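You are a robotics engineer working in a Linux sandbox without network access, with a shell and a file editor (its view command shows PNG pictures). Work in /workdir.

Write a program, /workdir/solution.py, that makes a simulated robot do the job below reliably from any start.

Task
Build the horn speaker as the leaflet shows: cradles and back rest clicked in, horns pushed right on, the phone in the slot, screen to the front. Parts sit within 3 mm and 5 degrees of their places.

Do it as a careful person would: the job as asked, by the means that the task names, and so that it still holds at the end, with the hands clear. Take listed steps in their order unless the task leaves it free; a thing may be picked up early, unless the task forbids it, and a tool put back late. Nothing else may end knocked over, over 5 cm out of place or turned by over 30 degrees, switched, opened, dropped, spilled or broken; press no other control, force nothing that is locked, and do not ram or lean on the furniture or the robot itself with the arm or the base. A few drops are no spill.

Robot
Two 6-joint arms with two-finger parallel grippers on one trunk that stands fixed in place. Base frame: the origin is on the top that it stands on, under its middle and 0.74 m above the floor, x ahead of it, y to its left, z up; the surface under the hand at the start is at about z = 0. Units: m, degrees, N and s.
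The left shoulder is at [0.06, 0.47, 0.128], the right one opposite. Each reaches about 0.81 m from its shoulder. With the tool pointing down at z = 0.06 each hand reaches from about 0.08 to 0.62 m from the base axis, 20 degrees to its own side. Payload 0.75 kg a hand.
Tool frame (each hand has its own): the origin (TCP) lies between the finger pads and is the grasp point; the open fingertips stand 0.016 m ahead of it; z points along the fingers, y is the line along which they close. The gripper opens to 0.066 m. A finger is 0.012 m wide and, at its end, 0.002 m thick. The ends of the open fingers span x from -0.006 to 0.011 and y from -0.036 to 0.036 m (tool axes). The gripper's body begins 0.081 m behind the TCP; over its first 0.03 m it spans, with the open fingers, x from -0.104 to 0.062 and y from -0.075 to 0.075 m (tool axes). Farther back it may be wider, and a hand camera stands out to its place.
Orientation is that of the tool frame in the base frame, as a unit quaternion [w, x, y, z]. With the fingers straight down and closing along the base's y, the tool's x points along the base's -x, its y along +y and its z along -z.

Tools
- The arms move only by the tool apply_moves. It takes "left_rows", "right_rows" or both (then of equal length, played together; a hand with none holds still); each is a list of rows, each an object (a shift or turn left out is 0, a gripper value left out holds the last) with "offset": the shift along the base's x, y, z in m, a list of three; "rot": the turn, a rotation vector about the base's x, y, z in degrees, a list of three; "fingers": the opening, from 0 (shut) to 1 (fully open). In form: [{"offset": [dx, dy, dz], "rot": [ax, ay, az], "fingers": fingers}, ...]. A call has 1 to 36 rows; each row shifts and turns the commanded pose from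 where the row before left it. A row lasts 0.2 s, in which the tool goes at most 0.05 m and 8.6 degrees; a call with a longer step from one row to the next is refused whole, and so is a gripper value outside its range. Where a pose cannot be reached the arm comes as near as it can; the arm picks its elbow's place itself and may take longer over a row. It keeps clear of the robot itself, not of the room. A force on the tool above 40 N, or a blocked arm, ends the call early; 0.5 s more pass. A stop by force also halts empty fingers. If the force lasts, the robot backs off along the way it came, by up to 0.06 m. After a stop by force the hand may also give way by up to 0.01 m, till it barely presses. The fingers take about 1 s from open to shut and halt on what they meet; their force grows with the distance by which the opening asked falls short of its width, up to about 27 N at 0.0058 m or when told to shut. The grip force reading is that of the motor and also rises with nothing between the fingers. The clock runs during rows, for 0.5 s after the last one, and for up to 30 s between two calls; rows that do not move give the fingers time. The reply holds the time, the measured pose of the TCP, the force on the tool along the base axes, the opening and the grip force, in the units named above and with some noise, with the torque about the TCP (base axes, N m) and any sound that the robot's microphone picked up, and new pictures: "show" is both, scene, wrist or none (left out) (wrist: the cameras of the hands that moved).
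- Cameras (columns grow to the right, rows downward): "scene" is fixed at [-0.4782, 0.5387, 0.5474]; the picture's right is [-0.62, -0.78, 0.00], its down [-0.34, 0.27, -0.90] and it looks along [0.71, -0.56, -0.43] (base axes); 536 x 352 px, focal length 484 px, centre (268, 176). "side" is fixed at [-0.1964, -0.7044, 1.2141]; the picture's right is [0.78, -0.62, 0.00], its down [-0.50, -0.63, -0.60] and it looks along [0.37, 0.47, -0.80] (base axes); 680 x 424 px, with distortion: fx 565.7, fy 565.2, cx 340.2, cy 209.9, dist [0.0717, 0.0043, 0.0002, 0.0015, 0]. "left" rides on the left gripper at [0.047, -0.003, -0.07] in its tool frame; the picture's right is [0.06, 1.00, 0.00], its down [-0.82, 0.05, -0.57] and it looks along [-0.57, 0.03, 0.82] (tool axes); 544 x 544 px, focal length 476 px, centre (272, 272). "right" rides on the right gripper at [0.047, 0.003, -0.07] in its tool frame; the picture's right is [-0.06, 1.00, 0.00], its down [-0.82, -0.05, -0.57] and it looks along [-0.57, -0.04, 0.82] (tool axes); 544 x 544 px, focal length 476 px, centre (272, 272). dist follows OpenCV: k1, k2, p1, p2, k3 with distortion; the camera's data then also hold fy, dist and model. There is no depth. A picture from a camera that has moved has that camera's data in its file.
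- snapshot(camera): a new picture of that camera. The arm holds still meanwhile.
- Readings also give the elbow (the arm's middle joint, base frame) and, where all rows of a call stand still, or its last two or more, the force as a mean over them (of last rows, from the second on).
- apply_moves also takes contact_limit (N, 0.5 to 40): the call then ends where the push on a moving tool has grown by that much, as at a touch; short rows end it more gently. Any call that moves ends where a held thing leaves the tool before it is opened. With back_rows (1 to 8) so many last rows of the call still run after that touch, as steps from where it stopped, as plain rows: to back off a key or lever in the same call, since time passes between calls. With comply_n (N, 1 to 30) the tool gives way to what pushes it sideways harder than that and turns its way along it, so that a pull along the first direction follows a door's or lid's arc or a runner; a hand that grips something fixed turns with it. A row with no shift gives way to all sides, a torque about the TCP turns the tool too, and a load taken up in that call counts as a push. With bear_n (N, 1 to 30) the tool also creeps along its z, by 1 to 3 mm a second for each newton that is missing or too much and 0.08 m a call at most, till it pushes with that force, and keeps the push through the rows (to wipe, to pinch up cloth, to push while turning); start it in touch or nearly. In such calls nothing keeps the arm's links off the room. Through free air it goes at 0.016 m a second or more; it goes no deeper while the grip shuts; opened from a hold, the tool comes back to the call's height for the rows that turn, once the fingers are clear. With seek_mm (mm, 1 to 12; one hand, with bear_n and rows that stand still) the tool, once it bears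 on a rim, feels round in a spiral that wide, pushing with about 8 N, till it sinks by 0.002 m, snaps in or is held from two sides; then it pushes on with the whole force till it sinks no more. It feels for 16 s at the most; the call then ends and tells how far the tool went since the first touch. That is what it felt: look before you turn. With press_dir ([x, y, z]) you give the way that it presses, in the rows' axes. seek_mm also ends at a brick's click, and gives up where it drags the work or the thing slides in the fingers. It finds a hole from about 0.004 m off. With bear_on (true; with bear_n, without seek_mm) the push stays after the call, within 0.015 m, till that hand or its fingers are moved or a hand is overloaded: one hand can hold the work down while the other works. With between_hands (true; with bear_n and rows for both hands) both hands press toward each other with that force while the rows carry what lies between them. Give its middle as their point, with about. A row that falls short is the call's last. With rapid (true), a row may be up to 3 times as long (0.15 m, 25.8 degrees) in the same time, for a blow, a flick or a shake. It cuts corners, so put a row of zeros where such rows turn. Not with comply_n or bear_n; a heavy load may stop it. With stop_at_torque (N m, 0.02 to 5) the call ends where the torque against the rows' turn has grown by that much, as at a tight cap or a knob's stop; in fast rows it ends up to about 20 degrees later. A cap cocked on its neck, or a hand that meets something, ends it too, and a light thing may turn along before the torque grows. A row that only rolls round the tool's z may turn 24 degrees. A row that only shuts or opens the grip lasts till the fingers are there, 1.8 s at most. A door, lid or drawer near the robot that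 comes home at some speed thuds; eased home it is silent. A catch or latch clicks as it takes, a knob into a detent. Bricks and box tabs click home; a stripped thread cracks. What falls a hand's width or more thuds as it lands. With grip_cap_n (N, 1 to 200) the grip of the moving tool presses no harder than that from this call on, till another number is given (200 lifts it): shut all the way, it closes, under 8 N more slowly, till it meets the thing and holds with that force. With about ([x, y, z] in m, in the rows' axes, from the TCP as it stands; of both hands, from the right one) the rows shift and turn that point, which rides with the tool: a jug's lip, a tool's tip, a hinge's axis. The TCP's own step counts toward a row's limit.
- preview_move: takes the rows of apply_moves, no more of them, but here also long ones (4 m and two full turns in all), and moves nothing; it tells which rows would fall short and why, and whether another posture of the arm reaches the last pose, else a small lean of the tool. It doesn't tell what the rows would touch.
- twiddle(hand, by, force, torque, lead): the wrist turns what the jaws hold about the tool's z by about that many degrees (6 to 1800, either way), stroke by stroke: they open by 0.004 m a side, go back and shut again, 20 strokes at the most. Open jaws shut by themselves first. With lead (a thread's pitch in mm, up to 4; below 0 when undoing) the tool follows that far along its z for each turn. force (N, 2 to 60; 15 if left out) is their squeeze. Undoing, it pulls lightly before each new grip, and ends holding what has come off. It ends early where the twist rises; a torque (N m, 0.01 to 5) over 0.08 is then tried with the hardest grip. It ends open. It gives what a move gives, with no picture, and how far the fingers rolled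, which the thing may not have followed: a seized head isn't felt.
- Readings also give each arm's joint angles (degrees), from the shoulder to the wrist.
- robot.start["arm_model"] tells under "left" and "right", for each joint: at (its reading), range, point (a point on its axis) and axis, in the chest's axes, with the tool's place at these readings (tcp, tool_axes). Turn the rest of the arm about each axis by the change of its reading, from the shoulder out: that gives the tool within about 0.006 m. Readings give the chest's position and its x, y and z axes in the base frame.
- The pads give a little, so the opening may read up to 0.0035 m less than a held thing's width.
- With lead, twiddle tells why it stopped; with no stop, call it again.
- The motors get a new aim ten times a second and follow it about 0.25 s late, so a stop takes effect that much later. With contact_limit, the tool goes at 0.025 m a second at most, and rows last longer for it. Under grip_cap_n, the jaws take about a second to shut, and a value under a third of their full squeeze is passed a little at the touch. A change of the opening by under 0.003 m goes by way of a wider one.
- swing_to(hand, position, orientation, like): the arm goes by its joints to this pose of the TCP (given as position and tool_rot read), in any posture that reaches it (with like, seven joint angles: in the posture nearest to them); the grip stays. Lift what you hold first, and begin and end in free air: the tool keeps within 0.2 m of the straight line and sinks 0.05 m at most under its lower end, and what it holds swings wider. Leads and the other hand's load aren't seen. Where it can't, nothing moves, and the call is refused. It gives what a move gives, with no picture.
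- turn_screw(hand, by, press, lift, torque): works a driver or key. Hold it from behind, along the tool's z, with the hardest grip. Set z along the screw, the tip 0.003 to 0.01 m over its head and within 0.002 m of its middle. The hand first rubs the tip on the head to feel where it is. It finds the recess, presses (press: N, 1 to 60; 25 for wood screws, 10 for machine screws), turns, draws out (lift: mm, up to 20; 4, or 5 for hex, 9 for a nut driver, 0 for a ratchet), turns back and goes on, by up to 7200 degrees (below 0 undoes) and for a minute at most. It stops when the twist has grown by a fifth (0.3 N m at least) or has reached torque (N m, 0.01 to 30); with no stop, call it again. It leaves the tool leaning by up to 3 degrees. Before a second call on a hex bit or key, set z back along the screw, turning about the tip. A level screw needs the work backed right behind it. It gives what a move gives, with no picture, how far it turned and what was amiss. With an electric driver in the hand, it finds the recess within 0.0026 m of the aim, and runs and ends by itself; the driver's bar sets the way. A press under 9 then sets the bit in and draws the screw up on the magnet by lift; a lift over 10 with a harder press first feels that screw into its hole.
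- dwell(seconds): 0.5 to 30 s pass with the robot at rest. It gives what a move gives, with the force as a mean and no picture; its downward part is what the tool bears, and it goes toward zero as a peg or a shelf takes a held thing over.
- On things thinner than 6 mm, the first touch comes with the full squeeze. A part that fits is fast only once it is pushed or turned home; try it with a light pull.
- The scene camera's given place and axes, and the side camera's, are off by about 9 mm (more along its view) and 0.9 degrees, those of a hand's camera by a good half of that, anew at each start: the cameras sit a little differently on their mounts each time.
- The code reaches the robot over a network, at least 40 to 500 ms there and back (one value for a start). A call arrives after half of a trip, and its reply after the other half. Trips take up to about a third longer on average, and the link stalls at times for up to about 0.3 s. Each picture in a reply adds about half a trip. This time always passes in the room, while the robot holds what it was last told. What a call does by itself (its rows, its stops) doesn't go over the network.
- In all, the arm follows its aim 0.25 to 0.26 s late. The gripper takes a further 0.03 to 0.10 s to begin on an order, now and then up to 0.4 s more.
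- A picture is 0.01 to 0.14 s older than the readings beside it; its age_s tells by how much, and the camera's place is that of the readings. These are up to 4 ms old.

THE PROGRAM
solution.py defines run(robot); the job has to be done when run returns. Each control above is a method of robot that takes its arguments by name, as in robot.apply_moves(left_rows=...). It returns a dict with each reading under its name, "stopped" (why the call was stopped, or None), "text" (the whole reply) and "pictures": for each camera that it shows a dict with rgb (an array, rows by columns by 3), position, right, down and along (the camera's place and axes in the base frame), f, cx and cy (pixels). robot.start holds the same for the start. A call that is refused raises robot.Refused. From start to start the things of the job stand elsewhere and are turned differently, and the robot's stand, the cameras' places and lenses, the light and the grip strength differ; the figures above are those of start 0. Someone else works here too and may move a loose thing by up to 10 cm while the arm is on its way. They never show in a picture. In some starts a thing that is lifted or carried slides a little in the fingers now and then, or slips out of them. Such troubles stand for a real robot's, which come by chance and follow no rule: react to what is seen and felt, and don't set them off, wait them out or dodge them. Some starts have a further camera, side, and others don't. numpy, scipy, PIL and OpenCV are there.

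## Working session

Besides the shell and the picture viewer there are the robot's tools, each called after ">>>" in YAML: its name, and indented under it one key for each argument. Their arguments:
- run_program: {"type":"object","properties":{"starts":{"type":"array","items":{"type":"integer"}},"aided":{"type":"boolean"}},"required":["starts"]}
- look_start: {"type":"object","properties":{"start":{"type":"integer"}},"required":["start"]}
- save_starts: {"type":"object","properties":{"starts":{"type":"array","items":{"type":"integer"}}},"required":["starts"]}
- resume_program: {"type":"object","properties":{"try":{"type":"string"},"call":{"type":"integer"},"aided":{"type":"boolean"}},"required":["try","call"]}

Start 0 reads:
time_s: 0.0
left_position: [0.3715, 0.1924, 0.2183]
left_tool_rot: [-0.007, 0.001, 1.0, 0.007]
left_wrist_force: [0.0, 0.3, 0.1]
left_wrist_torque: [-0.02, 0.0, 0.03]
left_opening: 0.0661
left_gripper_force: 0.0
left_joint angles: [41.7, 12.2, 0.0, 76.1, 0.0, 92.9, 41.6]
left_elbow: [0.1499, 0.3892, 0.4102]
right_position: [0.3944, -0.4695, 0.2137]
right_tool_rot: [-0.01, -0.002, 1.0, -0.001]
right_wrist_force: [-0.6, -0.4, -0.4]
right_wrist_torque: [0.01, -0.02, -0.01]
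right_opening: 0.0659
right_gripper_force: 0.1
right_joint angles: [0.2, -3.9, 0.0, 97.3, -0.1, 87.9, 0.0]
right_elbow: [0.0971, -0.4694, 0.4317]
chest position: [0.0, 0.0, 0.1281]
chest axes: [[1.0, 0.0, 0.0], [0.0, 1.0, 0.0], [0.0, 0.0, 1.0]]
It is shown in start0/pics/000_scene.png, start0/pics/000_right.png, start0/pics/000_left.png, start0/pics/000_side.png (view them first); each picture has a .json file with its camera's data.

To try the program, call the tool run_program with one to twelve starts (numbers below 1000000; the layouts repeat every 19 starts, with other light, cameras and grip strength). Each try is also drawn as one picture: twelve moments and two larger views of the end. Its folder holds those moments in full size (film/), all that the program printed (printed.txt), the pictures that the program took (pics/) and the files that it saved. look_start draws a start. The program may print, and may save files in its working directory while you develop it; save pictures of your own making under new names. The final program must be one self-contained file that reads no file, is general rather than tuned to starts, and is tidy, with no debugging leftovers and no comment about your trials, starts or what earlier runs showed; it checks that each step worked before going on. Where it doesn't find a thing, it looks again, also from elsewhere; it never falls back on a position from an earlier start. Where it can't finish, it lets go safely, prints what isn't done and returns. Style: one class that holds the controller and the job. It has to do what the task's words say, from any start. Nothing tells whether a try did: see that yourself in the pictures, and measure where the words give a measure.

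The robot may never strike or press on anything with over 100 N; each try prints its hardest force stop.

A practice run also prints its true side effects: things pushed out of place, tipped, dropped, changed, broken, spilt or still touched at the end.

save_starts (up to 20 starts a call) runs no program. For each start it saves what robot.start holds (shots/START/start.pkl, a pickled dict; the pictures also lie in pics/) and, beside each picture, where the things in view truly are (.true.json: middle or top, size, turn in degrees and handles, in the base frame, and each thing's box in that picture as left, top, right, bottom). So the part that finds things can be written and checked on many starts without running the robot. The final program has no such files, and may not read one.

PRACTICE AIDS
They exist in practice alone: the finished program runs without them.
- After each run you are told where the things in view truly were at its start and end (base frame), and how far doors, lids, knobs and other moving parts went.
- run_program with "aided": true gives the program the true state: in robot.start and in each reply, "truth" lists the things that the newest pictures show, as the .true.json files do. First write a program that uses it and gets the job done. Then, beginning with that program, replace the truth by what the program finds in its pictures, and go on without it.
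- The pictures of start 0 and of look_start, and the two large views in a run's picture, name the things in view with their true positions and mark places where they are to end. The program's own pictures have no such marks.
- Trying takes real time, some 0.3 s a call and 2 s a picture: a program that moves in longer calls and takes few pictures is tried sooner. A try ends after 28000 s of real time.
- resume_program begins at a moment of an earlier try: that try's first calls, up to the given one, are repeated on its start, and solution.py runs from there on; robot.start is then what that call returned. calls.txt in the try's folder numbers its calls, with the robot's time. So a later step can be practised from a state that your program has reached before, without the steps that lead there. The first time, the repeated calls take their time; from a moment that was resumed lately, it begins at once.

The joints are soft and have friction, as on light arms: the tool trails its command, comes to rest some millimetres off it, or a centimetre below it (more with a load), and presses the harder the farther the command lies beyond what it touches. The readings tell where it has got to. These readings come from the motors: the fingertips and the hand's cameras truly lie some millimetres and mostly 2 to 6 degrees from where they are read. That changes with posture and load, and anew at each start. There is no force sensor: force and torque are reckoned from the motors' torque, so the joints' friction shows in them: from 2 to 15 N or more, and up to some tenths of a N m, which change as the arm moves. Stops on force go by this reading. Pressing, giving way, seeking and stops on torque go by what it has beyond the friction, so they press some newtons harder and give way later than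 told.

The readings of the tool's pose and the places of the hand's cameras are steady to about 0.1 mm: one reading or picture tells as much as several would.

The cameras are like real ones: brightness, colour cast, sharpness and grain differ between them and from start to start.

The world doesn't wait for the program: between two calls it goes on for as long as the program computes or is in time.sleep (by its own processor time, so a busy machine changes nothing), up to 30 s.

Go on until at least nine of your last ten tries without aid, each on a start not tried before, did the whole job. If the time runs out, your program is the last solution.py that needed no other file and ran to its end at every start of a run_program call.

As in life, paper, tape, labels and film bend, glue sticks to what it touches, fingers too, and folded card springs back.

```bash
cd /workdir; ls -laR . | head -50; for f in start0/pics/*.json; do echo $f; cat $f; echo; done; nproc; free -g; python3 -c "import cv2, scipy, numpy; print(cv2.__version__, scipy.__version__, numpy.__version__)"; pip list 2>/dev/null
```

```text
.:
total 16
drwxr-xr-x  4 agent agent 4096 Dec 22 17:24 .
drwxr-xr-x 22 root  root  4096 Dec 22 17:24 ..
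drwxr-xr-x  2 agent agent 4096 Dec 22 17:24 pics
drwxr-xr-x  3 agent agent 4096 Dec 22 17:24 start0

./pics:
total 8
drwxr-xr-x 2 agent agent 4096 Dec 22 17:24 .
drwxr-xr-x 4 agent agent 4096 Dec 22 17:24 ..

./start0:
total 12
drwxr-xr-x 3 agent agent 4096 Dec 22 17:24 .
drwxr-xr-x 4 agent agent 4096 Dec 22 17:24 ..
drwxr-xr-x 2 agent agent 4096 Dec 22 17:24 pics

./start0/pics:
total 1248
drwxr-xr-x 2 agent agent   4096 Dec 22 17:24 .
drwxr-xr-x 3 agent agent   4096 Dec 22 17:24 ..
-rw-r--r-- 1 agent agent    196 Jan  1  1970 000_left.json
-rw-r--r-- 1 agent agent 323502 Jan  1  1970 000_left.png
-rw-r--r-- 1 agent agent    201 Jan  1  1970 000_right.json
-rw-r--r-- 1 agent agent 272333 Jan  1  1970 000_right.png
-rw-r--r-- 1 agent agent    199 Jan  1  1970 000_scene.json
-rw-r--r-- 1 agent agent 269919 Jan  1  1970 000_scene.png
-rw-r--r-- 1 agent agent    277 Jan  1  1970 000_side.json
-rw-r--r-- 1 agent agent 382405 Jan  1  1970 000_side.png
start0/pics/000_left.json
{"position": [0.3253, 0.1886, 0.288], "right": [-0.0583, 0.9982, 0.0142], "down": [0.8255, 0.0403, 0.563], "along": [0.5613, 0.0444, -0.8263], "f": 476.0, "cx": 272.0, "cy": 272.0, "age_s": 0.027}
start0/pics/000_right.json
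{"position": [0.3478, -0.4669, 0.2849], "right": [0.0562, 0.9984, -0.0041], "down": [0.8296, -0.0444, 0.5566], "along": [0.5555, -0.0347, -0.8308], "f": 476.0, "cx": 272.0, "cy": 272.0, "age_s": 0.031}
start0/pics/000_scene.json
{"position": [-0.4782, 0.5387, 0.5474], "right": [-0.6216, -0.7833, 0.0], "down": [-0.3393, 0.2693, -0.9013], "along": [0.706, -0.5603, -0.4332], "f": 483.6, "cx": 268.0, "cy": 176.0, "age_s": 0.043}
start0/pics/000_side.json
{"position": [-0.1964, -0.7044, 1.2141], "right": [0.7812, -0.6242, 0.0], "down": [-0.5005, -0.6264, -0.5977], "along": [0.3731, 0.4669, -0.8018], "f": 565.7, "cx": 340.2, "cy": 209.9, "fy": 565.2, "dist": [0.0717, 0.0043, 0.0002, 0.0015, 0], "model": "radial", "age_s": 0.036}
2
               total        used        free      shared  buff/cache   available
Mem:               3           0           3           0           0           3
Swap:              0           0           0
4.12.0 1.16.1 2.3.5
```

View /workdir/start0/pics/000_scene.png

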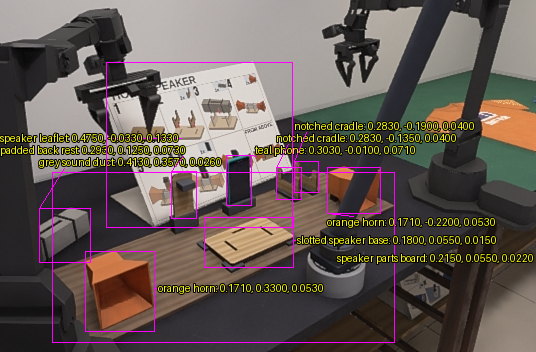

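View /workdir/start0/pics/000_side.png

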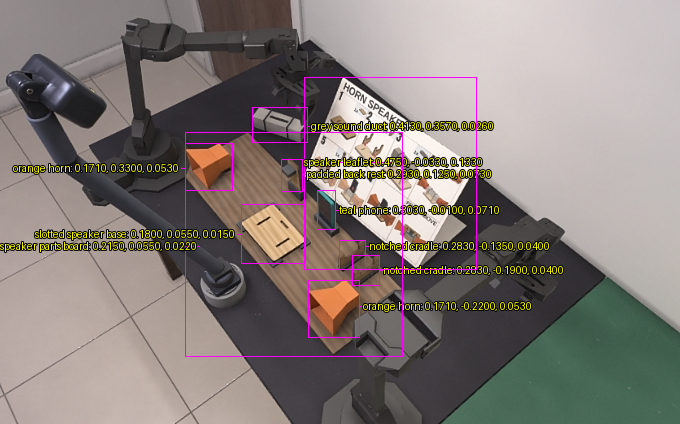

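View /workdir/start0/pics/000_left.png

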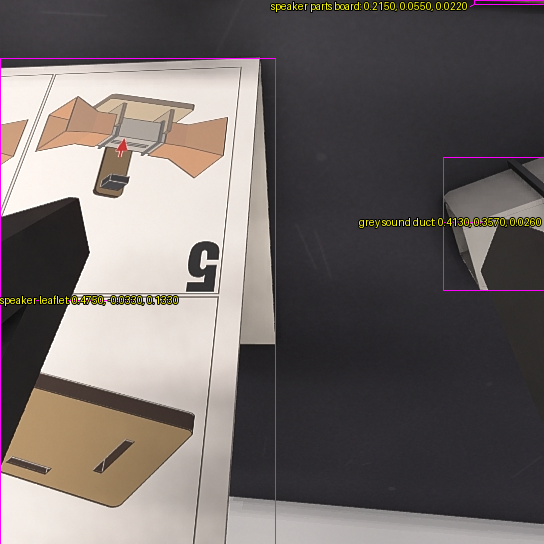

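View /workdir/start0/pics/000_right.png

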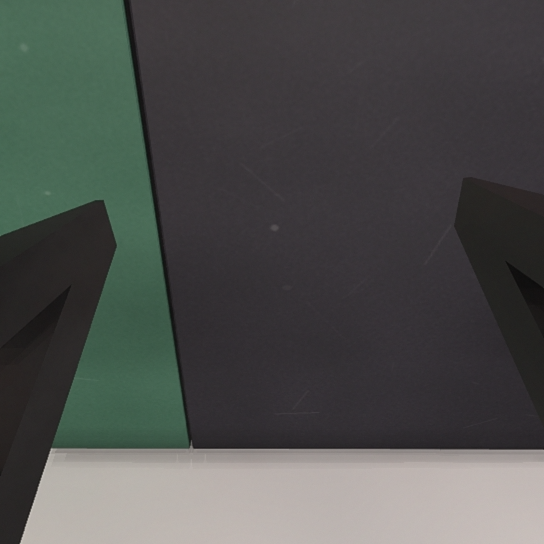

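>>> save_starts:
  starts: [0,1,2,3,4,5,6,7,8,9,10,11,12,13,14,15,16,17,18,19]

```text
shots/0: start.pkl, pics/000_scene.true.json, pics/000_right.true.json, pics/000_left.true.json, pics/000_side.true.json
shots/1: start.pkl, pics/000_scene.true.json, pics/000_right.true.json, pics/000_left.true.json, pics/000_side.true.json
shots/2: start.pkl, pics/000_scene.true.json, pics/000_right.true.json, pics/000_left.true.json, pics/000_side.true.json
shots/3: start.pkl, pics/000_scene.true.json, pics/000_right.true.json, pics/000_left.true.json, pics/000_side.true.json
shots/4: start.pkl, pics/000_scene.true.json, pics/000_right.true.json, pics/000_left.true.json, pics/000_side.true.json
shots/5: start.pkl, pics/000_scene.true.json, pics/000_right.true.json, pics/000_left.true.json, pics/000_side.true.json
shots/6: start.pkl, pics/000_scene.true.json, pics/000_right.true.json, pics/000_left.true.json, pics/000_side.true.json
shots/7: start.pkl, pics/000_scene.true.json, pics/000_right.true.json, pics/000_left.true.json, pics/000_side.true.json
shots/8: start.pkl, pics/000_scene.true.json, pics/000_right.true.json, pics/000_left.true.json, pics/000_side.true.json
shots/9: start.pkl, pics/000_scene.true.json, pics/000_right.true.json, pics/000_left.true.json, pics/000_side.true.json
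shots/10: start.pkl, pics/000_scene.true.json, pics/000_right.true.json, pics/000_left.true.json, pics/000_side.true.json
shots/11: start.pkl, pics/000_scene.true.json, pics/000_right.true.json, pics/000_left.true.json, pics/000_side.true.json
shots/12: start.pkl, pics/000_scene.true.json, pics/000_right.true.json, pics/000_left.true.json, pics/000_side.true.json
shots/13: start.pkl, pics/000_scene.true.json, pics/000_right.true.json, pics/000_left.true.json, pics/000_side.true.json
shots/14: start.pkl, pics/000_scene.true.json, pics/000_right.true.json, pics/000_left.true.json, pics/000_side.true.json
shots/15: start.pkl, pics/000_scene.true.json, pics/000_right.true.json, pics/000_left.true.json, pics/000_side.true.json
shots/16: start.pkl, pics/000_scene.true.json, pics/000_right.true.json, pics/000_left.true.json, pics/000_side.true.json
shots/17: start.pkl, pics/000_scene.true.json, pics/000_right.true.json, pics/000_left.true.json, pics/000_side.true.json
shots/18: start.pkl, pics/000_scene.true.json, pics/000_right.true.json, pics/000_left.true.json, pics/000_side.true.json
shots/19: start.pkl, pics/000_scene.true.json, pics/000_right.true.json, pics/000_left.true.json, pics/000_side.true.json
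```

```bash
cd /workdir; ls shots/0 shots/0/pics; cat shots/0/pics/000_side.true.json; echo; python3 -c "
import pickle
d=pickle.load(open('shots/0/start.pkl','rb'))
for k,v in d.items():
    if k=='pictures':
        for c,p in v.items(): print(c,{a:(b if a!='rgb' else b.shape) for a,b in p.items()})
    else: print(k,':',v)
"
```

```text
shots/0:
pics
start.pkl

shots/0/pics:
000_left.json
000_left.png
000_left.true.json
000_right.json
000_right.png
000_right.true.json
000_scene.json
000_scene.png
000_scene.true.json
000_side.json
000_side.png
000_side.true.json
{"time_s": 0.0, "things": [{"name": "grey sound duct", "centre": [0.413, 0.357, 0.026], "size": [0.156, 0.052, 0.052], "yaw": 117.0, "tilt": 0, "foot_top_z": [0.0, 0.052], "box": [252, 107, 307, 142]}, {"name": "orange horn", "centre": [0.171, 0.33, 0.053], "size": [0.088, 0.088, 0.089], "yaw": -90.0, "tilt": 90, "foot_top_z": [0.009, 0.097], "box": [185, 143, 232, 190]}, {"name": "orange horn", "centre": [0.171, -0.22, 0.053], "size": [0.088, 0.088, 0.089], "yaw": -90.0, "tilt": 90, "foot_top_z": [0.009, 0.097], "box": [308, 280, 359, 337]}, {"name": "teal phone", "centre": [0.303, -0.01, 0.071], "size": [0.058, 0.124, 0.008], "yaw": -90.0, "tilt": 90, "foot_top_z": [0.009, 0.133], "box": [317, 190, 335, 229]}, {"name": "notched cradle", "centre": [0.283, -0.135, 0.04], "size": [0.006, 0.076, 0.06], "yaw": -90.0, "tilt": 0, "foot_top_z": [0.01, 0.07], "box": [339, 240, 365, 269]}, {"name": "notched cradle", "centre": [0.283, -0.19, 0.04], "size": [0.006, 0.076, 0.06], "yaw": -90.0, "tilt": 0, "foot_top_z": [0.01, 0.07], "box": [352, 255, 379, 285]}, {"name": "padded back rest", "centre": [0.293, 0.125, 0.073], "size": [0.044, 0.032, 0.126], "yaw": -90.0, "tilt": 2, "foot_top_z": [0.009, 0.136], "box": [281,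 159, 302, 191]}, {"name": "speaker leaflet", "centre": [0.475, -0.033, 0.133], "size": [0.42, 0.193, 0.265], "yaw": -85.0, "tilt": 0, "foot_top_z": [0.0, 0.265], "box": [304, 77, 476, 269]}, {"name": "speaker parts board", "centre": [0.215, 0.055, 0.022], "size": [0.7, 0.23, 0.043], "yaw": -90.0, "tilt": 0, "foot_top_z": [0.0, 0.043], "box": [185, 132, 402, 356]}, {"name": "slotted speaker base", "centre": [0.18, 0.055, 0.015], "size": [0.15, 0.1, 0.012], "yaw": -90.0, "tilt": 0, "foot_top_z": [0.009, 0.021], "box": [241, 204, 305, 263]}]}
stopped : None
text : time_s: 0.0
left_position: [0.3715, 0.1924, 0.2183]
left_tool_rot: [-0.007, 0.001, 1.0, 0.007]
left_wrist_force: [0.0, 0.3, 0.1]
left_wrist_torque: [-0.02, 0.0, 0.03]
left_opening: 0.0661
left_gripper_force: 0.0
left_joint angles: [41.7, 12.2, 0.0, 76.1, 0.0, 92.9, 41.6]
left_elbow: [0.1499, 0.3892, 0.4102]
right_position: [0.3944, -0.4695, 0.2137]
right_tool_rot: [-0.01, -0.002, 1.0, -0.001]
right_wrist_force: [-0.6, -0.4, -0.4]
right_wrist_torque: [0.01, -0.02, -0.01]
right_opening: 0.0659
right_gripper_force: 0.1
right_joint angles: [0.2, -3.9, 0.0, 97.3, -0.1, 87.9, 0.0]
right_elbow: [0.0971, -0.4694, 0.4317]
chest position: [0.0, 0.0, 0.1281]
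chest axes: [[1.0, 0.0, 0.0], [0.0, 1.0, 0.0], [0.0, 0.0, 1.0]]
time_s : 0.0
left_position : [0.3715, 0.1924, 0.2183]
left_tool_rot : [-0.007, 0.001, 1.0, 0.007]
left_wrist_force : [0.0, 0.3, 0.1]
left_wrist_torque : [-0.02, 0.0, 0.03]
left_opening : 0.0661
left_gripper_force : 0.0
left_joint angles : [41.7, 12.2, 0.0, 76.1, 0.0, 92.9, 41.6]
left_elbow : [0.1499, 0.3892, 0.4102]
right_position : [0.3944, -0.4695, 0.2137]
right_tool_rot : [-0.01, -0.002, 1.0, -0.001]
right_wrist_force : [-0.6, -0.4, -0.4]
right_wrist_torque : [0.01, -0.02, -0.01]
right_opening : 0.0659
right_gripper_force : 0.1
right_joint angles : [0.2, -3.9, 0.0, 97.3, -0.1, 87.9, 0.0]
right_elbow : [0.0971, -0.4694, 0.4317]
chest position : [0.0, 0.0, 0.1281]
chest axes : [[1.0, 0.0, 0.0], [0.0, 1.0, 0.0], [0.0, 0.0, 1.0]]
scene {'position': array([-0.4782,  0.5387,  0.5474]), 'right': array([-0.6216, -0.7833,  0.    ]), 'down': array([-0.3393,  0.2693, -0.9013]), 'along': array([ 0.706 , -0.5603, -0.4332]), 'f': 483.6, 'cx': 268.0, 'cy': 176.0, 'age_s': 0.043, 'rgb': (352, 536, 3)}
right {'position': array([ 0.3478, -0.4669,  0.2849]), 'right': array([ 0.0562,  0.9984, -0.0041]), 'down': array([ 0.8296, -0.0444,  0.5566]), 'along': array([ 0.5555, -0.0347, -0.8308]), 'f': 476.0, 'cx': 272.0, 'cy': 272.0, 'age_s': 0.031, 'rgb': (544, 544, 3)}
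left {'position': array([0.3253, 0.1886, 0.288 ]), 'right': array([-0.0583,  0.9982,  0.0142]), 'down': array([0.8255, 0.0403, 0.563 ]), 'along': array([ 0.5613,  0.0444, -0.8263]), 'f': 476.0, 'cx': 272.0, 'cy': 272.0, 'age_s': 0.027, 'rgb': (544, 544, 3)}
side {'position': array([-0.1964, -0.7044,  1.2141]), 'right': array([ 0.7812, -0.6242,  0.    ]), 'down': array([-0.5005, -0.6264, -0.5977]), 'along': array([ 0.3731,  0.4669, -0.8018]), 'f': 565.7, 'cx': 340.2, 'cy': 209.9, 'fy': 565.2, 'dist': array([0.0717, 0.0043, 0.0002, 0.0015, 0.    ]), 'model': 'radial', 'age_s': 0.036, 'rgb': (424, 680, 3)}
arm_model : {'left': {'at': [41.74, 12.15, 0.0, 76.06, 0.0, 92.94, 41.58], 'range': [[-175.0, 175.0], [-104.0, 70.0], [0.0, 0.0], [2.0, 178.0], [-175.0, 175.0], [-105.0, 126.0], [-175.0, 175.0]], 'point': [[0.06, 0.47, -0.048], [0.06, 0.47, 0.0], [0.06, 0.47, 0.0], [0.1506, 0.3892, 0.2808], [0.2997, 0.2561, 0.287], [0.3743, 0.1896, 0.2901], [0.3727, 0.191, 0.1854]], 'axis': [[0.0, 0.0, -1.0], [0.6657, 0.7462, 0.0], [0.0, 0.0, 0.0], [0.6657, 0.7462, 0.0], [-0.7458, 0.6654, -0.0311], [0.6657, 0.7462, 0.0001], [0.0151, -0.0136, 0.9998]], 'slides': [False, False, False, False, False, False, False], 'tcp': [0.3714, 0.1923, 0.0904], 'tool_axes': [[-0.9999, 0.0018, 0.0143], [0.002, 0.9999, 0.0135], [-0.0143, 0.0135, -0.9998]]}, 'right': {'at': [0.15, -3.86, 0.0, 97.26, -0.13, 87.85, -0.04], 'range': [[-175.0, 175.0], [-104.0, 70.0], [0.0, 0.0], [2.0, 178.0], [-175.0, 175.0], [-105.0, 126.0], [-175.0, 175.0]], 'point': [[0.06, -0.47, -0.048], [0.06, -0.47, 0.0], [0.06, -0.47, 0.0], [0.0992, -0.4699, 0.3034], [0.2989, -0.4694, 0.2915], [0.3987, -0.4691, 0.2856], [0.3964, -0.4693, 0.1809]], 'axis': [[0.0, 0.0, 1.0], [-0.0027, 1.0, 0.0], [0.0, 0.0, 0.0], [-0.0027, 1.0, 0.0], [0.9982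, 0.0027, -0.0593], [-0.0028, 1.0, -0.0023], [-0.0219, -0.0024, -0.9998]], 'slides': [False, False, False, False, False, False, False], 'tcp': [0.3944, -0.4696, 0.0859], 'tool_axes': [[-0.9998, -0.0027, 0.0211], [-0.0028, 1.0, -0.0023], [-0.0211, -0.0024, -0.9998]]}}
```

```bash
cd /workdir; mkdir -p tmp; cat > tools_view.py <<'E'
import pickle, json, glob, numpy as np, cv2
for s in range(20):
    d=pickle.load(open(f'shots/{s}/start.pkl','rb'))
    th={}
    print('---',s,list(d['pictures']), d['left_position'], d['right_position'], d['chest position'], d['arm_model']['left']['point'][0], np.round(d['pictures']['scene']['position'],2))
    seen=set()
    for f in sorted(glob.glob(f'shots/{s}/pics/*.true.json')):
        for t in json.load(open(f))['things']:
            k=(t['name'],tuple(t['centre']))
            if k in seen: continue
            seen.add(k)
            th[k]=t
    for k in sorted(th):
        t=th[k]; print('   ',t['name'][:22].ljust(22),t['centre'],t['size'],t['yaw'],t['tilt'])
E
python3 tools_view.py
```

```text
--- 0 ['scene', 'right', 'left', 'side'] [0.3715, 0.1924, 0.2183] [0.3944, -0.4695, 0.2137] [0.0, 0.0, 0.1281] [0.06, 0.47, -0.048] [-0.48  0.54  0.55]
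    grey sound duct        [0.413, 0.357, 0.026] [0.156, 0.052, 0.052] 117.0 0
    notched cradle         [0.283, -0.19, 0.04] [0.006, 0.076, 0.06] -90.0 0
    notched cradle         [0.283, -0.135, 0.04] [0.006, 0.076, 0.06] -90.0 0
    orange horn            [0.171, -0.22, 0.053] [0.088, 0.088, 0.089] -90.0 90
    orange horn            [0.171, 0.33, 0.053] [0.088, 0.088, 0.089] -90.0 90
    padded back rest       [0.293, 0.125, 0.073] [0.044, 0.032, 0.126] -90.0 2
    slotted speaker base   [0.18, 0.055, 0.015] [0.15, 0.1, 0.012] -90.0 0
    speaker leaflet        [0.475, -0.033, 0.133] [0.42, 0.193, 0.265] -85.0 0
    speaker parts board    [0.215, 0.055, 0.022] [0.7, 0.23, 0.043] -90.0 0
    teal phone             [0.303, -0.01, 0.071] [0.058, 0.124, 0.008] -90.0 90
--- 1 ['scene', 'right', 'left', 'side'] [0.3347, 0.1107, 0.2181] [0.3945, -0.4697, 0.2129] [-0.0001, -0.0, 0.128] [0.06, 0.47, -0.048] [-0.39 -0.71  0.54]
    grey sound duct        [0.176, 0.205, 0.035] [0.156, 0.052, 0.052] 9.0 0
    notched cradle         [0.283, -0.19, 0.04] [0.006, 0.076, 0.06] -90.0 0
    notched cradle         [0.283, -0.135, 0.04] [0.006, 0.076, 0.06] -90.0 0
    orange horn            [0.171, -0.22, 0.053] [0.088, 0.088, 0.089] -90.0 90
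    orange horn            [0.171, 0.33, 0.053] [0.088, 0.088, 0.089] -90.0 90
    padded back rest       [0.282, 0.089, 0.025] [0.044, 0.032, 0.126] -128.0 76
    slotted speaker base   [0.18, 0.055, 0.015] [0.15, 0.1, 0.012] -90.0 0
    speaker leaflet        [0.447, -0.013, 0.133] [0.42, 0.193, 0.265] -89.0 0
    speaker parts board    [0.215, 0.055, 0.022] [0.7, 0.23, 0.043] -90.0 0
    teal phone             [0.303, -0.01, 0.071] [0.058, 0.124, 0.008] -90.0 90
--- 2 ['scene', 'right', 'left', 'side'] [0.3705, 0.1936, 0.2182] [0.3952, -0.4692, 0.2125] [-0.0001, -0.0001, 0.128] [0.06, 0.47, -0.048] [-0.57 -0.96  0.61]
    grey sound duct        [0.375, 0.335, 0.028] [0.156, 0.052, 0.052] -178.0 3
    notched cradle         [0.283, -0.19, 0.04] [0.006, 0.076, 0.06] -90.0 0
    notched cradle         [0.283, -0.135, 0.04] [0.006, 0.076, 0.06] -90.0 0
    orange horn            [0.17, 0.33, 0.053] [0.088, 0.088, 0.089] -90.0 90
    orange horn            [0.171, -0.22, 0.053] [0.088, 0.088, 0.089] -90.0 90
    padded back rest       [0.289, 0.071, 0.02] [0.044, 0.032, 0.126] 92.0 82
    slotted speaker base   [0.18, 0.055, 0.015] [0.15, 0.1, 0.012] -90.0 0
    speaker leaflet        [0.462, 0.024, 0.133] [0.42, 0.193, 0.265] -93.0 0
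    speaker parts board    [0.215, 0.055, 0.022] [0.7, 0.23, 0.043] -90.0 0
    teal phone             [0.303, -0.01, 0.071] [0.058, 0.124, 0.008] -90.0 90
--- 3 ['scene', 'right', 'left', 'side'] [0.3828, 0.2414, 0.2188] [0.3949, -0.4686, 0.2118] [0.0001, -0.0, 0.128] [0.06, 0.47, -0.048] [ 0.09 -0.93  0.42]
    grey sound duct        [0.289, 0.252, 0.035] [0.156, 0.052, 0.052] -106.0 0
    notched cradle         [0.283, -0.19, 0.04] [0.006, 0.076, 0.06] -90.0 0
    notched cradle         [0.283, -0.135, 0.04] [0.006, 0.076, 0.06] -90.0 0
    orange horn            [0.171, -0.22, 0.053] [0.088, 0.088, 0.089] -90.0 90
    orange horn            [0.171, 0.33, 0.053] [0.088, 0.088, 0.089] -90.0 90
    padded back rest       [0.293, 0.125, 0.073] [0.044, 0.032, 0.126] -90.0 2
    slotted speaker base   [0.18, 0.055, 0.015] [0.15, 0.1, 0.012] -90.0 0
    speaker leaflet        [0.487, 0.025, 0.133] [0.42, 0.193, 0.265] -78.0 0
    speaker parts board    [0.215, 0.055, 0.022] [0.7, 0.23, 0.043] -90.0 0
    teal phone             [0.303, -0.01, 0.071] [0.058, 0.124, 0.008] -90.0 90
--- 4 ['scene', 'right', 'left', 'side'] [0.2879, -0.0039, 0.2164] [0.3617, -0.3092, 0.2618] [0.0001, 0.0001, 0.128] [0.06, 0.47, -0.048] [ 0.04 -0.83  0.38]
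    grey sound duct        [0.152, 0.124, 0.035] [0.156, 0.052, 0.052] 176.0 0
    notched cradle         [0.283, -0.29, 0.04] [0.006, 0.076, 0.06] -90.0 0
    notched cradle         [0.283, -0.235, 0.04] [0.006, 0.076, 0.06] -90.0 0
    orange horn            [0.171, -0.32, 0.053] [0.088, 0.088, 0.089] -90.0 90
    orange horn            [0.171, 0.23, 0.053] [0.088, 0.088, 0.089] -90.0 90
    padded back rest       [0.293, 0.025, 0.073] [0.044, 0.032, 0.126] -90.0 2
    slotted speaker base   [0.18, -0.045, 0.015] [0.15, 0.1, 0.012] -90.0 0
    speaker leaflet        [0.477, -0.036, 0.133] [0.42, 0.193, 0.265] -88.0 0
    speaker parts board    [0.215, -0.045, 0.022] [0.7, 0.23, 0.043] -90.0 0
    teal phone             [0.303, -0.11, 0.071] [0.058, 0.124, 0.008] -90.0 90
--- 5 ['scene', 'right', 'left', 'side'] [0.2872, 0.0131, 0.2166] [0.3787, -0.2801, 0.2188] [-0.0001, -0.0, 0.128] [0.06, 0.47, -0.048] [-0.42  0.49  0.4 ]
    grey sound duct        [0.293, 0.2, 0.035] [0.156, 0.052, 0.052] -90.0 0
    notched cradle         [0.283, -0.29, 0.04] [0.006, 0.076, 0.06] -90.0 0
    notched cradle         [0.283, -0.235, 0.04] [0.006, 0.076, 0.06] -90.0 0
    orange horn            [0.17, 0.23, 0.053] [0.088, 0.088, 0.089] -90.0 90
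    orange horn            [0.171, -0.32, 0.053] [0.088, 0.088, 0.089] -90.0 90
    padded back rest       [0.293, 0.025, 0.073] [0.044, 0.032, 0.126] -90.0 2
    slotted speaker base   [0.18, -0.045, 0.015] [0.15, 0.1, 0.012] -90.0 0
    speaker leaflet        [0.487, -0.028, 0.133] [0.42, 0.193, 0.265] -90.0 0
    speaker parts board    [0.215, -0.045, 0.022] [0.7, 0.23, 0.043] -90.0 0
    teal phone             [0.303, -0.11, 0.071] [0.058, 0.124, 0.008] -90.0 90
--- 6 ['scene', 'right', 'left', 'side'] [0.3194, 0.1504, 0.2185] [0.3949, -0.4689, 0.2112] [-0.0001, -0.0, 0.1281] [0.06, 0.47, -0.048] [-0.36 -0.78  0.42]
    grey sound duct        [0.249, 0.222, 0.035] [0.156, 0.052, 0.052] -17.0 0
    notched cradle         [0.283, -0.19, 0.04] [0.006, 0.076, 0.06] -90.0 0
    notched cradle         [0.283, -0.135, 0.04] [0.006, 0.076, 0.06] -90.0 0
    orange horn            [0.171, -0.22, 0.053] [0.088, 0.088, 0.089] -90.0 90
    orange horn            [0.171, 0.33, 0.053] [0.088, 0.088, 0.089] -90.0 90
    padded back rest       [0.293, 0.125, 0.073] [0.044, 0.032, 0.126] -90.0 2
    slotted speaker base   [0.18, 0.055, 0.015] [0.15, 0.1, 0.012] -90.0 0
    speaker leaflet        [0.481, 0.106, 0.133] [0.42, 0.193, 0.265] -94.0 0
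    speaker parts board    [0.215, 0.055, 0.022] [0.7, 0.23, 0.043] -90.0 0
    teal phone             [0.303, -0.01, 0.071] [0.058, 0.124, 0.008] -90.0 90
--- 7 ['scene', 'right', 'left', 'side'] [0.3209, 0.1479, 0.2186] [0.3949, -0.4688, 0.2121] [0.0, 0.0, 0.1281] [0.06, 0.47, -0.048] [-0.39  0.61  0.55]
    grey sound duct        [0.157, 0.219, 0.035] [0.156, 0.052, 0.052] 23.0 0
    notched cradle         [0.283, -0.19, 0.04] [0.006, 0.076, 0.06] -90.0 0
    notched cradle         [0.283, -0.135, 0.04] [0.006, 0.076, 0.06] -90.0 0
    orange horn            [0.171, -0.22, 0.053] [0.088, 0.088, 0.089] -90.0 90
    orange horn            [0.171, 0.33, 0.053] [0.088, 0.088, 0.089] -90.0 90
    padded back rest       [0.293, 0.125, 0.073] [0.044, 0.032, 0.126] -90.0 2
    slotted speaker base   [0.18, 0.055, 0.015] [0.15, 0.1, 0.012] -90.0 0
    speaker leaflet        [0.478, 0.129, 0.133] [0.42, 0.193, 0.265] -83.0 0
    speaker parts board    [0.215, 0.055, 0.022] [0.7, 0.23, 0.043] -90.0 0
    teal phone             [0.303, -0.01, 0.071] [0.058, 0.124, 0.008] -90.0 90
--- 8 ['scene', 'right', 'left', 'side'] [0.2864, 0.0217, 0.2161] [0.3305, -0.256, 0.2804] [0.0001, -0.0003, 0.1279] [0.06, 0.47, -0.048] [-0.36 -0.6   0.46]
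    grey sound duct        [0.261, 0.24, 0.035] [0.156, 0.052, 0.052] -90.0 0
    notched cradle         [0.283, -0.29, 0.04] [0.006, 0.076, 0.06] -90.0 0
    notched cradle         [0.283, -0.235, 0.04] [0.006, 0.076, 0.06] -90.0 0
    orange horn            [0.17, 0.23, 0.053] [0.088, 0.088, 0.089] -90.0 90
    orange horn            [0.171, -0.32, 0.053] [0.088, 0.088, 0.089] -90.0 90
    padded back rest       [0.293, 0.025, 0.073] [0.044, 0.032, 0.126] -90.0 2
    slotted speaker base   [0.18, -0.045, 0.015] [0.15, 0.1, 0.012] -90.0 0
    speaker leaflet        [0.48, -0.022, 0.133] [0.42, 0.193, 0.265] -95.0 0
    speaker parts board    [0.215, -0.045, 0.022] [0.7, 0.23, 0.043] -90.0 0
    teal phone             [0.303, -0.11, 0.071] [0.058, 0.124, 0.008] -90.0 90
--- 9 ['scene', 'right', 'left', 'side'] [0.3494, 0.0468, 0.2167] [0.2958, -0.1946, 0.3036] [-0.0001, -0.0001, 0.1281] [0.06, 0.47, -0.048] [-0.67  0.76  0.53]
    grey sound duct        [0.285, 0.236, 0.035] [0.156, 0.052, 0.052] 72.0 0
    notched cradle         [0.283, -0.29, 0.04] [0.006, 0.076, 0.06] -90.0 0
    notched cradle         [0.283, -0.235, 0.04] [0.006, 0.076, 0.06] -90.0 0
    orange horn            [0.171, -0.32, 0.053] [0.088, 0.088, 0.089] -90.0 90
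    orange horn            [0.171, 0.23, 0.053] [0.088, 0.088, 0.089] -90.0 90
    padded back rest       [0.293, 0.025, 0.073] [0.044, 0.032, 0.126] -90.0 2
    slotted speaker base   [0.18, -0.045, 0.015] [0.15, 0.1, 0.012] -90.0 0
    speaker leaflet        [0.482, -0.019, 0.133] [0.42, 0.193, 0.265] -88.0 0
    speaker parts board    [0.215, -0.045, 0.022] [0.7, 0.23, 0.043] -90.0 0
    teal phone             [0.303, -0.11, 0.071] [0.058, 0.124, 0.008] -90.0 90
--- 10 ['scene', 'right', 'left', 'side'] [0.347, 0.0599, 0.2161] [0.3451, -0.2348, 0.2195] [0.0001, -0.0001, 0.128] [0.06, 0.47, -0.048] [-0.48  0.45  0.47]
    grey sound duct        [0.297, 0.223, 0.035] [0.156, 0.052, 0.052] 100.0 0
    notched cradle         [0.283, -0.29, 0.04] [0.006, 0.076, 0.06] -90.0 0
    notched cradle         [0.283, -0.235, 0.04] [0.006, 0.076, 0.06] -90.0 0
    orange horn            [0.171, -0.32, 0.053] [0.088, 0.088, 0.089] -90.0 90
    orange horn            [0.171, 0.23, 0.053] [0.088, 0.088, 0.089] -90.0 90
    padded back rest       [0.293, 0.025, 0.073] [0.044, 0.032, 0.126] -90.0 2
    slotted speaker base   [0.18, -0.045, 0.015] [0.15, 0.1, 0.012] -90.0 0
    speaker leaflet        [0.468, 0.029, 0.133] [0.42, 0.193, 0.265] -84.0 0
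    speaker parts board    [0.215, -0.045, 0.022] [0.7, 0.23, 0.043] -90.0 0
    teal phone             [0.303, -0.11, 0.071] [0.058, 0.124, 0.008] -90.0 90
--- 11 ['scene', 'right', 'left', 'side'] [0.3443, 0.0742, 0.2169] [0.3345, -0.2507, 0.2618] [0.0, 0.0002, 0.128] [0.06, 0.47, -0.048] [-0.4  -0.56  0.47]
    grey sound duct        [0.367, 0.221, 0.031] [0.156, 0.052, 0.052] -11.0 7
    notched cradle         [0.283, -0.29, 0.04] [0.006, 0.076, 0.06] -90.0 0
    notched cradle         [0.283, -0.235, 0.04] [0.006, 0.076, 0.06] -90.0 0
    orange horn            [0.171, -0.32, 0.053] [0.088, 0.088, 0.089] -90.0 90
    orange horn            [0.171, 0.23, 0.053] [0.088, 0.088, 0.089] -90.0 90
    padded back rest       [0.293, 0.025, 0.073] [0.044, 0.032, 0.126] -90.0 2
    slotted speaker base   [0.18, -0.045, 0.015] [0.15, 0.1, 0.012] -90.0 0
    speaker leaflet        [0.477, -0.053, 0.133] [0.42, 0.193, 0.265] -93.0 0
    speaker parts board    [0.215, -0.045, 0.022] [0.7, 0.23, 0.043] -90.0 0
    teal phone             [0.303, -0.11, 0.071] [0.058, 0.124, 0.008] -90.0 90
--- 12 ['scene', 'right', 'left', 'side'] [0.3183, 0.1535, 0.2187] [0.3948, -0.4681, 0.2117] [-0.0002, -0.0001, 0.1279] [0.06, 0.47, -0.048] [ 0.02 -0.93  0.42]
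    grey sound duct        [0.293, 0.3, 0.035] [0.156, 0.052, 0.052] -90.0 0
    notched cradle         [0.283, -0.19, 0.04] [0.006, 0.076, 0.06] -90.0 0
    notched cradle         [0.283, -0.135, 0.04] [0.006, 0.076, 0.06] -90.0 0
    orange horn            [0.171, -0.22, 0.053] [0.088, 0.088, 0.089] -90.0 90
    orange horn            [0.171, 0.33, 0.053] [0.088, 0.088, 0.089] -90.0 90
    padded back rest       [0.309, 0.088, 0.072] [0.044, 0.032, 0.126] 94.0 2
    slotted speaker base   [0.18, 0.055, 0.015] [0.15, 0.1, 0.012] -90.0 0
    speaker leaflet        [0.484, 0.034, 0.133] [0.42, 0.193, 0.265] -81.0 0
    speaker parts board    [0.215, 0.055, 0.022] [0.7, 0.23, 0.043] -90.0 0
    teal phone             [0.303, -0.01, 0.071] [0.058, 0.124, 0.008] -90.0 90
--- 13 ['scene', 'right', 'left', 'side'] [0.3264, 0.1364, 0.2579] [0.3958, -0.4692, 0.2539] [-0.0001, -0.0, 0.1279] [0.06, 0.47, -0.048] [-0.42 -0.74  0.39]
    grey sound duct        [0.283, 0.315, 0.035] [0.156, 0.052, 0.052] -72.0 0
    notched cradle         [0.283, -0.19, 0.04] [0.006, 0.076, 0.06] -90.0 0
    notched cradle         [0.283, -0.135, 0.04] [0.006, 0.076, 0.06] -90.0 0
    orange horn            [0.171, -0.22, 0.053] [0.088, 0.088, 0.089] -90.0 90
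    orange horn            [0.171, 0.33, 0.053] [0.088, 0.088, 0.089] -90.0 90
    padded back rest       [0.276, 0.017, 0.019] [0.044, 0.032, 0.126] -4.0 76
    slotted speaker base   [0.18, 0.055, 0.015] [0.15, 0.1, 0.012] -90.0 0
    speaker leaflet        [0.459, -0.04, 0.133] [0.42, 0.193, 0.265] -86.0 0
    speaker parts board    [0.215, 0.055, 0.022] [0.7, 0.23, 0.043] -90.0 0
    teal phone             [0.303, -0.01, 0.071] [0.058, 0.124, 0.008] -90.0 90
--- 14 ['scene', 'right', 'left', 'side'] [0.3054, 0.1775, 0.2426] [0.3955, -0.4681, 0.2368] [-0.0, -0.0001, 0.128] [0.06, 0.47, -0.048] [-0.32 -0.73  0.56]
    grey sound duct        [0.351, 0.354, 0.031] [0.156, 0.052, 0.052] 140.0 7
    notched cradle         [0.283, -0.19, 0.04] [0.006, 0.076, 0.06] -90.0 0
    notched cradle         [0.283, -0.135, 0.04] [0.006, 0.076, 0.06] -90.0 0
    orange horn            [0.171, -0.22, 0.053] [0.088, 0.088, 0.089] -90.0 90
    orange horn            [0.171, 0.33, 0.053] [0.088, 0.088, 0.089] -90.0 90
    padded back rest       [0.293, 0.125, 0.073] [0.044, 0.032, 0.126] -90.0 2
    slotted speaker base   [0.18, 0.055, 0.015] [0.15, 0.1, 0.012] -90.0 0
    speaker leaflet        [0.475, -0.016, 0.133] [0.42, 0.193, 0.265] -87.0 0
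    speaker parts board    [0.215, 0.055, 0.022] [0.7, 0.23, 0.043] -90.0 0
    teal phone             [0.303, -0.01, 0.071] [0.058, 0.124, 0.008] -90.0 90
--- 15 ['scene', 'right', 'left', 'side'] [0.3444, 0.0765, 0.217] [0.3164, -0.2738, 0.3314] [-0.0, -0.0001, 0.1279] [0.06, 0.47, -0.048] [-0.34 -0.59  0.39]
    grey sound duct        [0.235, 0.166, 0.035] [0.156, 0.052, 0.052] 14.0 0
    notched cradle         [0.283, -0.24, 0.04] [0.006, 0.076, 0.06] -90.0 0
    notched cradle         [0.283, -0.185, 0.04] [0.006, 0.076, 0.06] -90.0 0
    orange horn            [0.17, 0.28, 0.053] [0.088, 0.088, 0.089] -90.0 90
    orange horn            [0.171, -0.27, 0.053] [0.088, 0.088, 0.089] -90.0 90
    padded back rest       [0.304, 0.069, 0.033] [0.044, 0.032, 0.126] -172.0 90
    slotted speaker base   [0.18, 0.005, 0.015] [0.15, 0.1, 0.012] -90.0 0
    speaker leaflet        [0.476, -0.017, 0.133] [0.42, 0.193, 0.265] -93.0 0
    speaker parts board    [0.215, 0.005, 0.022] [0.7, 0.23, 0.043] -90.0 0
    teal phone             [0.303, -0.06, 0.071] [0.058, 0.124, 0.008] -90.0 90
--- 16 ['scene', 'right', 'left', 'side'] [0.3699, 0.1938, 0.2184] [0.3949, -0.4702, 0.2124] [-0.0002, 0.0001, 0.128] [0.06, 0.47, -0.048] [-0.49 -0.66  0.46]
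    grey sound duct        [0.321, 0.359, 0.035] [0.156, 0.052, 0.052] -43.0 0
    notched cradle         [0.283, -0.19, 0.04] [0.006, 0.076, 0.06] -90.0 0
    notched cradle         [0.283, -0.135, 0.04] [0.006, 0.076, 0.06] -90.0 0
    orange horn            [0.171, -0.22, 0.053] [0.088, 0.088, 0.089] -90.0 90
    orange horn            [0.171, 0.33, 0.053] [0.088, 0.088, 0.089] -90.0 90
    padded back rest       [0.312, 0.117, 0.034] [0.044, 0.032, 0.126] 93.0 112
    slotted speaker base   [0.18, 0.055, 0.015] [0.15, 0.1, 0.012] -90.0 0
    speaker leaflet        [0.481, 0.042, 0.133] [0.42, 0.193, 0.265] -96.0 0
    speaker parts board    [0.215, 0.055, 0.022] [0.7, 0.23, 0.043] -90.0 0
    teal phone             [0.303, -0.01, 0.071] [0.058, 0.124, 0.008] -90.0 90
--- 17 ['scene', 'right', 'left', 'side'] [0.348, 0.0544, 0.2163] [0.3183, -0.2715, 0.2721] [-0.0, -0.0001, 0.128] [0.06, 0.47, -0.048] [ 0.04 -0.84  0.34]
    grey sound duct        [0.341, 0.266, 0.033] [0.156, 0.052, 0.052] -88.0 16
    notched cradle         [0.283, -0.29, 0.04] [0.006, 0.076, 0.06] -90.0 0
    notched cradle         [0.283, -0.235, 0.04] [0.006, 0.076, 0.06] -90.0 0
    orange horn            [0.171, -0.32, 0.053] [0.088, 0.088, 0.089] -90.0 90
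    orange horn            [0.171, 0.23, 0.053] [0.088, 0.088, 0.089] -90.0 90
    padded back rest       [0.293, 0.025, 0.073] [0.044, 0.032, 0.126] -90.0 2
    slotted speaker base   [0.18, -0.045, 0.015] [0.15, 0.1, 0.012] -90.0 0
    speaker leaflet        [0.464, -0.112, 0.133] [0.42, 0.193, 0.265] -89.0 0
    speaker parts board    [0.215, -0.045, 0.022] [0.7, 0.23, 0.043] -90.0 0
    teal phone             [0.303, -0.11, 0.071] [0.058, 0.124, 0.008] -90.0 90
--- 18 ['scene', 'right', 'left', 'side'] [0.3705, 0.1928, 0.2187] [0.3949, -0.4695, 0.2114] [-0.0001, -0.0001, 0.1281] [0.06, 0.47, -0.048] [-0.41  0.61  0.52]
    grey sound duct        [0.242, 0.208, 0.035] [0.156, 0.052, 0.052] -16.0 0
    notched cradle         [0.283, -0.19, 0.04] [0.006, 0.076, 0.06] -90.0 0
    notched cradle         [0.283, -0.135, 0.04] [0.006, 0.076, 0.06] -90.0 0
    orange horn            [0.171, -0.22, 0.053] [0.088, 0.088, 0.089] -90.0 90
    orange horn            [0.171, 0.33, 0.053] [0.088, 0.088, 0.089] -90.0 90
    padded back rest       [0.284, 0.077, 0.02] [0.044, 0.032, 0.126] 57.0 82
    slotted speaker base   [0.18, 0.055, 0.015] [0.15, 0.1, 0.012] -90.0 0
    speaker leaflet        [0.462, -0.004, 0.133] [0.42, 0.193, 0.265] -93.0 0
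    speaker parts board    [0.215, 0.055, 0.022] [0.7, 0.23, 0.043] -90.0 0
    teal phone             [0.303, -0.01, 0.071] [0.058, 0.124, 0.008] -90.0 90
--- 19 ['scene', 'right', 'left', 'side'] [0.3143, 0.1636, 0.2667] [0.3958, -0.4697, 0.2619] [0.0003, -0.0, 0.128] [0.06, 0.47, -0.048] [ 0.23 -0.94  0.36]
    grey sound duct        [0.413, 0.357, 0.026] [0.156, 0.052, 0.052] 117.0 0
    notched cradle         [0.283, -0.19, 0.04] [0.006, 0.076, 0.06] -90.0 0
    notched cradle         [0.283, -0.135, 0.04] [0.006, 0.076, 0.06] -90.0 0
    orange horn            [0.171, -0.22, 0.053] [0.088, 0.088, 0.089] -90.0 90
    orange horn            [0.171, 0.33, 0.053] [0.088, 0.088, 0.089] -90.0 90
    padded back rest       [0.293, 0.125, 0.073] [0.044, 0.032, 0.126] -90.0 2
    slotted speaker base   [0.18, 0.055, 0.015] [0.15, 0.1, 0.012] -90.0 0
    speaker leaflet        [0.475, -0.033, 0.133] [0.42, 0.193, 0.265] -85.0 0
    speaker parts board    [0.215, 0.055, 0.022] [0.7, 0.23, 0.043] -90.0 0
    teal phone             [0.303, -0.01, 0.071] [0.058, 0.124, 0.008] -90.0 90
```

```bash
cd /workdir; cat > tmp/m1.py <<'E'
import pickle, numpy as np, cv2
def L(s,c): return pickle.load(open(f'shots/{s}/start.pkl','rb'))['pictures'][c]['rgb'][:,:,::-1]
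for k,rng in enumerate([range(0,10),range(10,20)]):
    ims=[]
    for s in rng:
        im=np.ascontiguousarray(L(s,'scene')); print(s,im.shape, L(s,'side').shape, L(s,'left').shape)
        im=cv2.resize(im,(536,352)); cv2.putText(im,str(s),(5,20),0,0.7,(0,255,255),2); ims.append(im)
    ims+= [np.zeros_like(ims[0])]*2
    cv2.imwrite(f'tmp/scene{k}.png',np.vstack([np.hstack(ims[i*3:i*3+3]) for i in range(4)]))
    ims=[]
    for s in rng:
        im=np.ascontiguousarray(L(s,'side'))
        im=cv2.resize(im,(680,424)); cv2.putText(im,str(s),(5,20),0,0.7,(0,255,255),2); ims.append(im)
    ims+= [np.zeros_like(ims[0])]*2
    cv2.imwrite(f'tmp/side{k}.png',np.vstack([np.hstack(ims[i*3:i*3+3]) for i in range(4)]))
E
python3 tmp/m1.py
```

```text
0 (352, 536, 3) (424, 680, 3) (544, 544, 3)
1 (352, 536, 3) (424, 680, 3) (544, 544, 3)
2 (352, 536, 3) (424, 680, 3) (544, 544, 3)
3 (352, 536, 3) (424, 680, 3) (544, 544, 3)
4 (352, 536, 3) (424, 680, 3) (544, 544, 3)
5 (352, 536, 3) (424, 680, 3) (544, 544, 3)
6 (352, 536, 3) (424, 680, 3) (544, 544, 3)
7 (352, 536, 3) (424, 680, 3) (544, 544, 3)
8 (352, 536, 3) (424, 680, 3) (544, 544, 3)
9 (352, 536, 3) (424, 680, 3) (544, 544, 3)
10 (352, 536, 3) (424, 680, 3) (544, 544, 3)
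11 (352, 536, 3) (424, 680, 3) (544, 544, 3)
12 (352, 536, 3) (424, 680, 3) (544, 544, 3)
13 (352, 536, 3) (424, 680, 3) (544, 544, 3)
14 (352, 536, 3) (424, 680, 3) (544, 544, 3)
15 (352, 536, 3) (424, 680, 3) (544, 544, 3)
16 (352, 536, 3) (424, 680, 3) (544, 544, 3)
17 (352, 536, 3) (424, 680, 3) (544, 544, 3)
18 (352, 536, 3) (424, 680, 3) (544, 544, 3)
19 (352, 536, 3) (424, 680, 3) (544, 544, 3)
```

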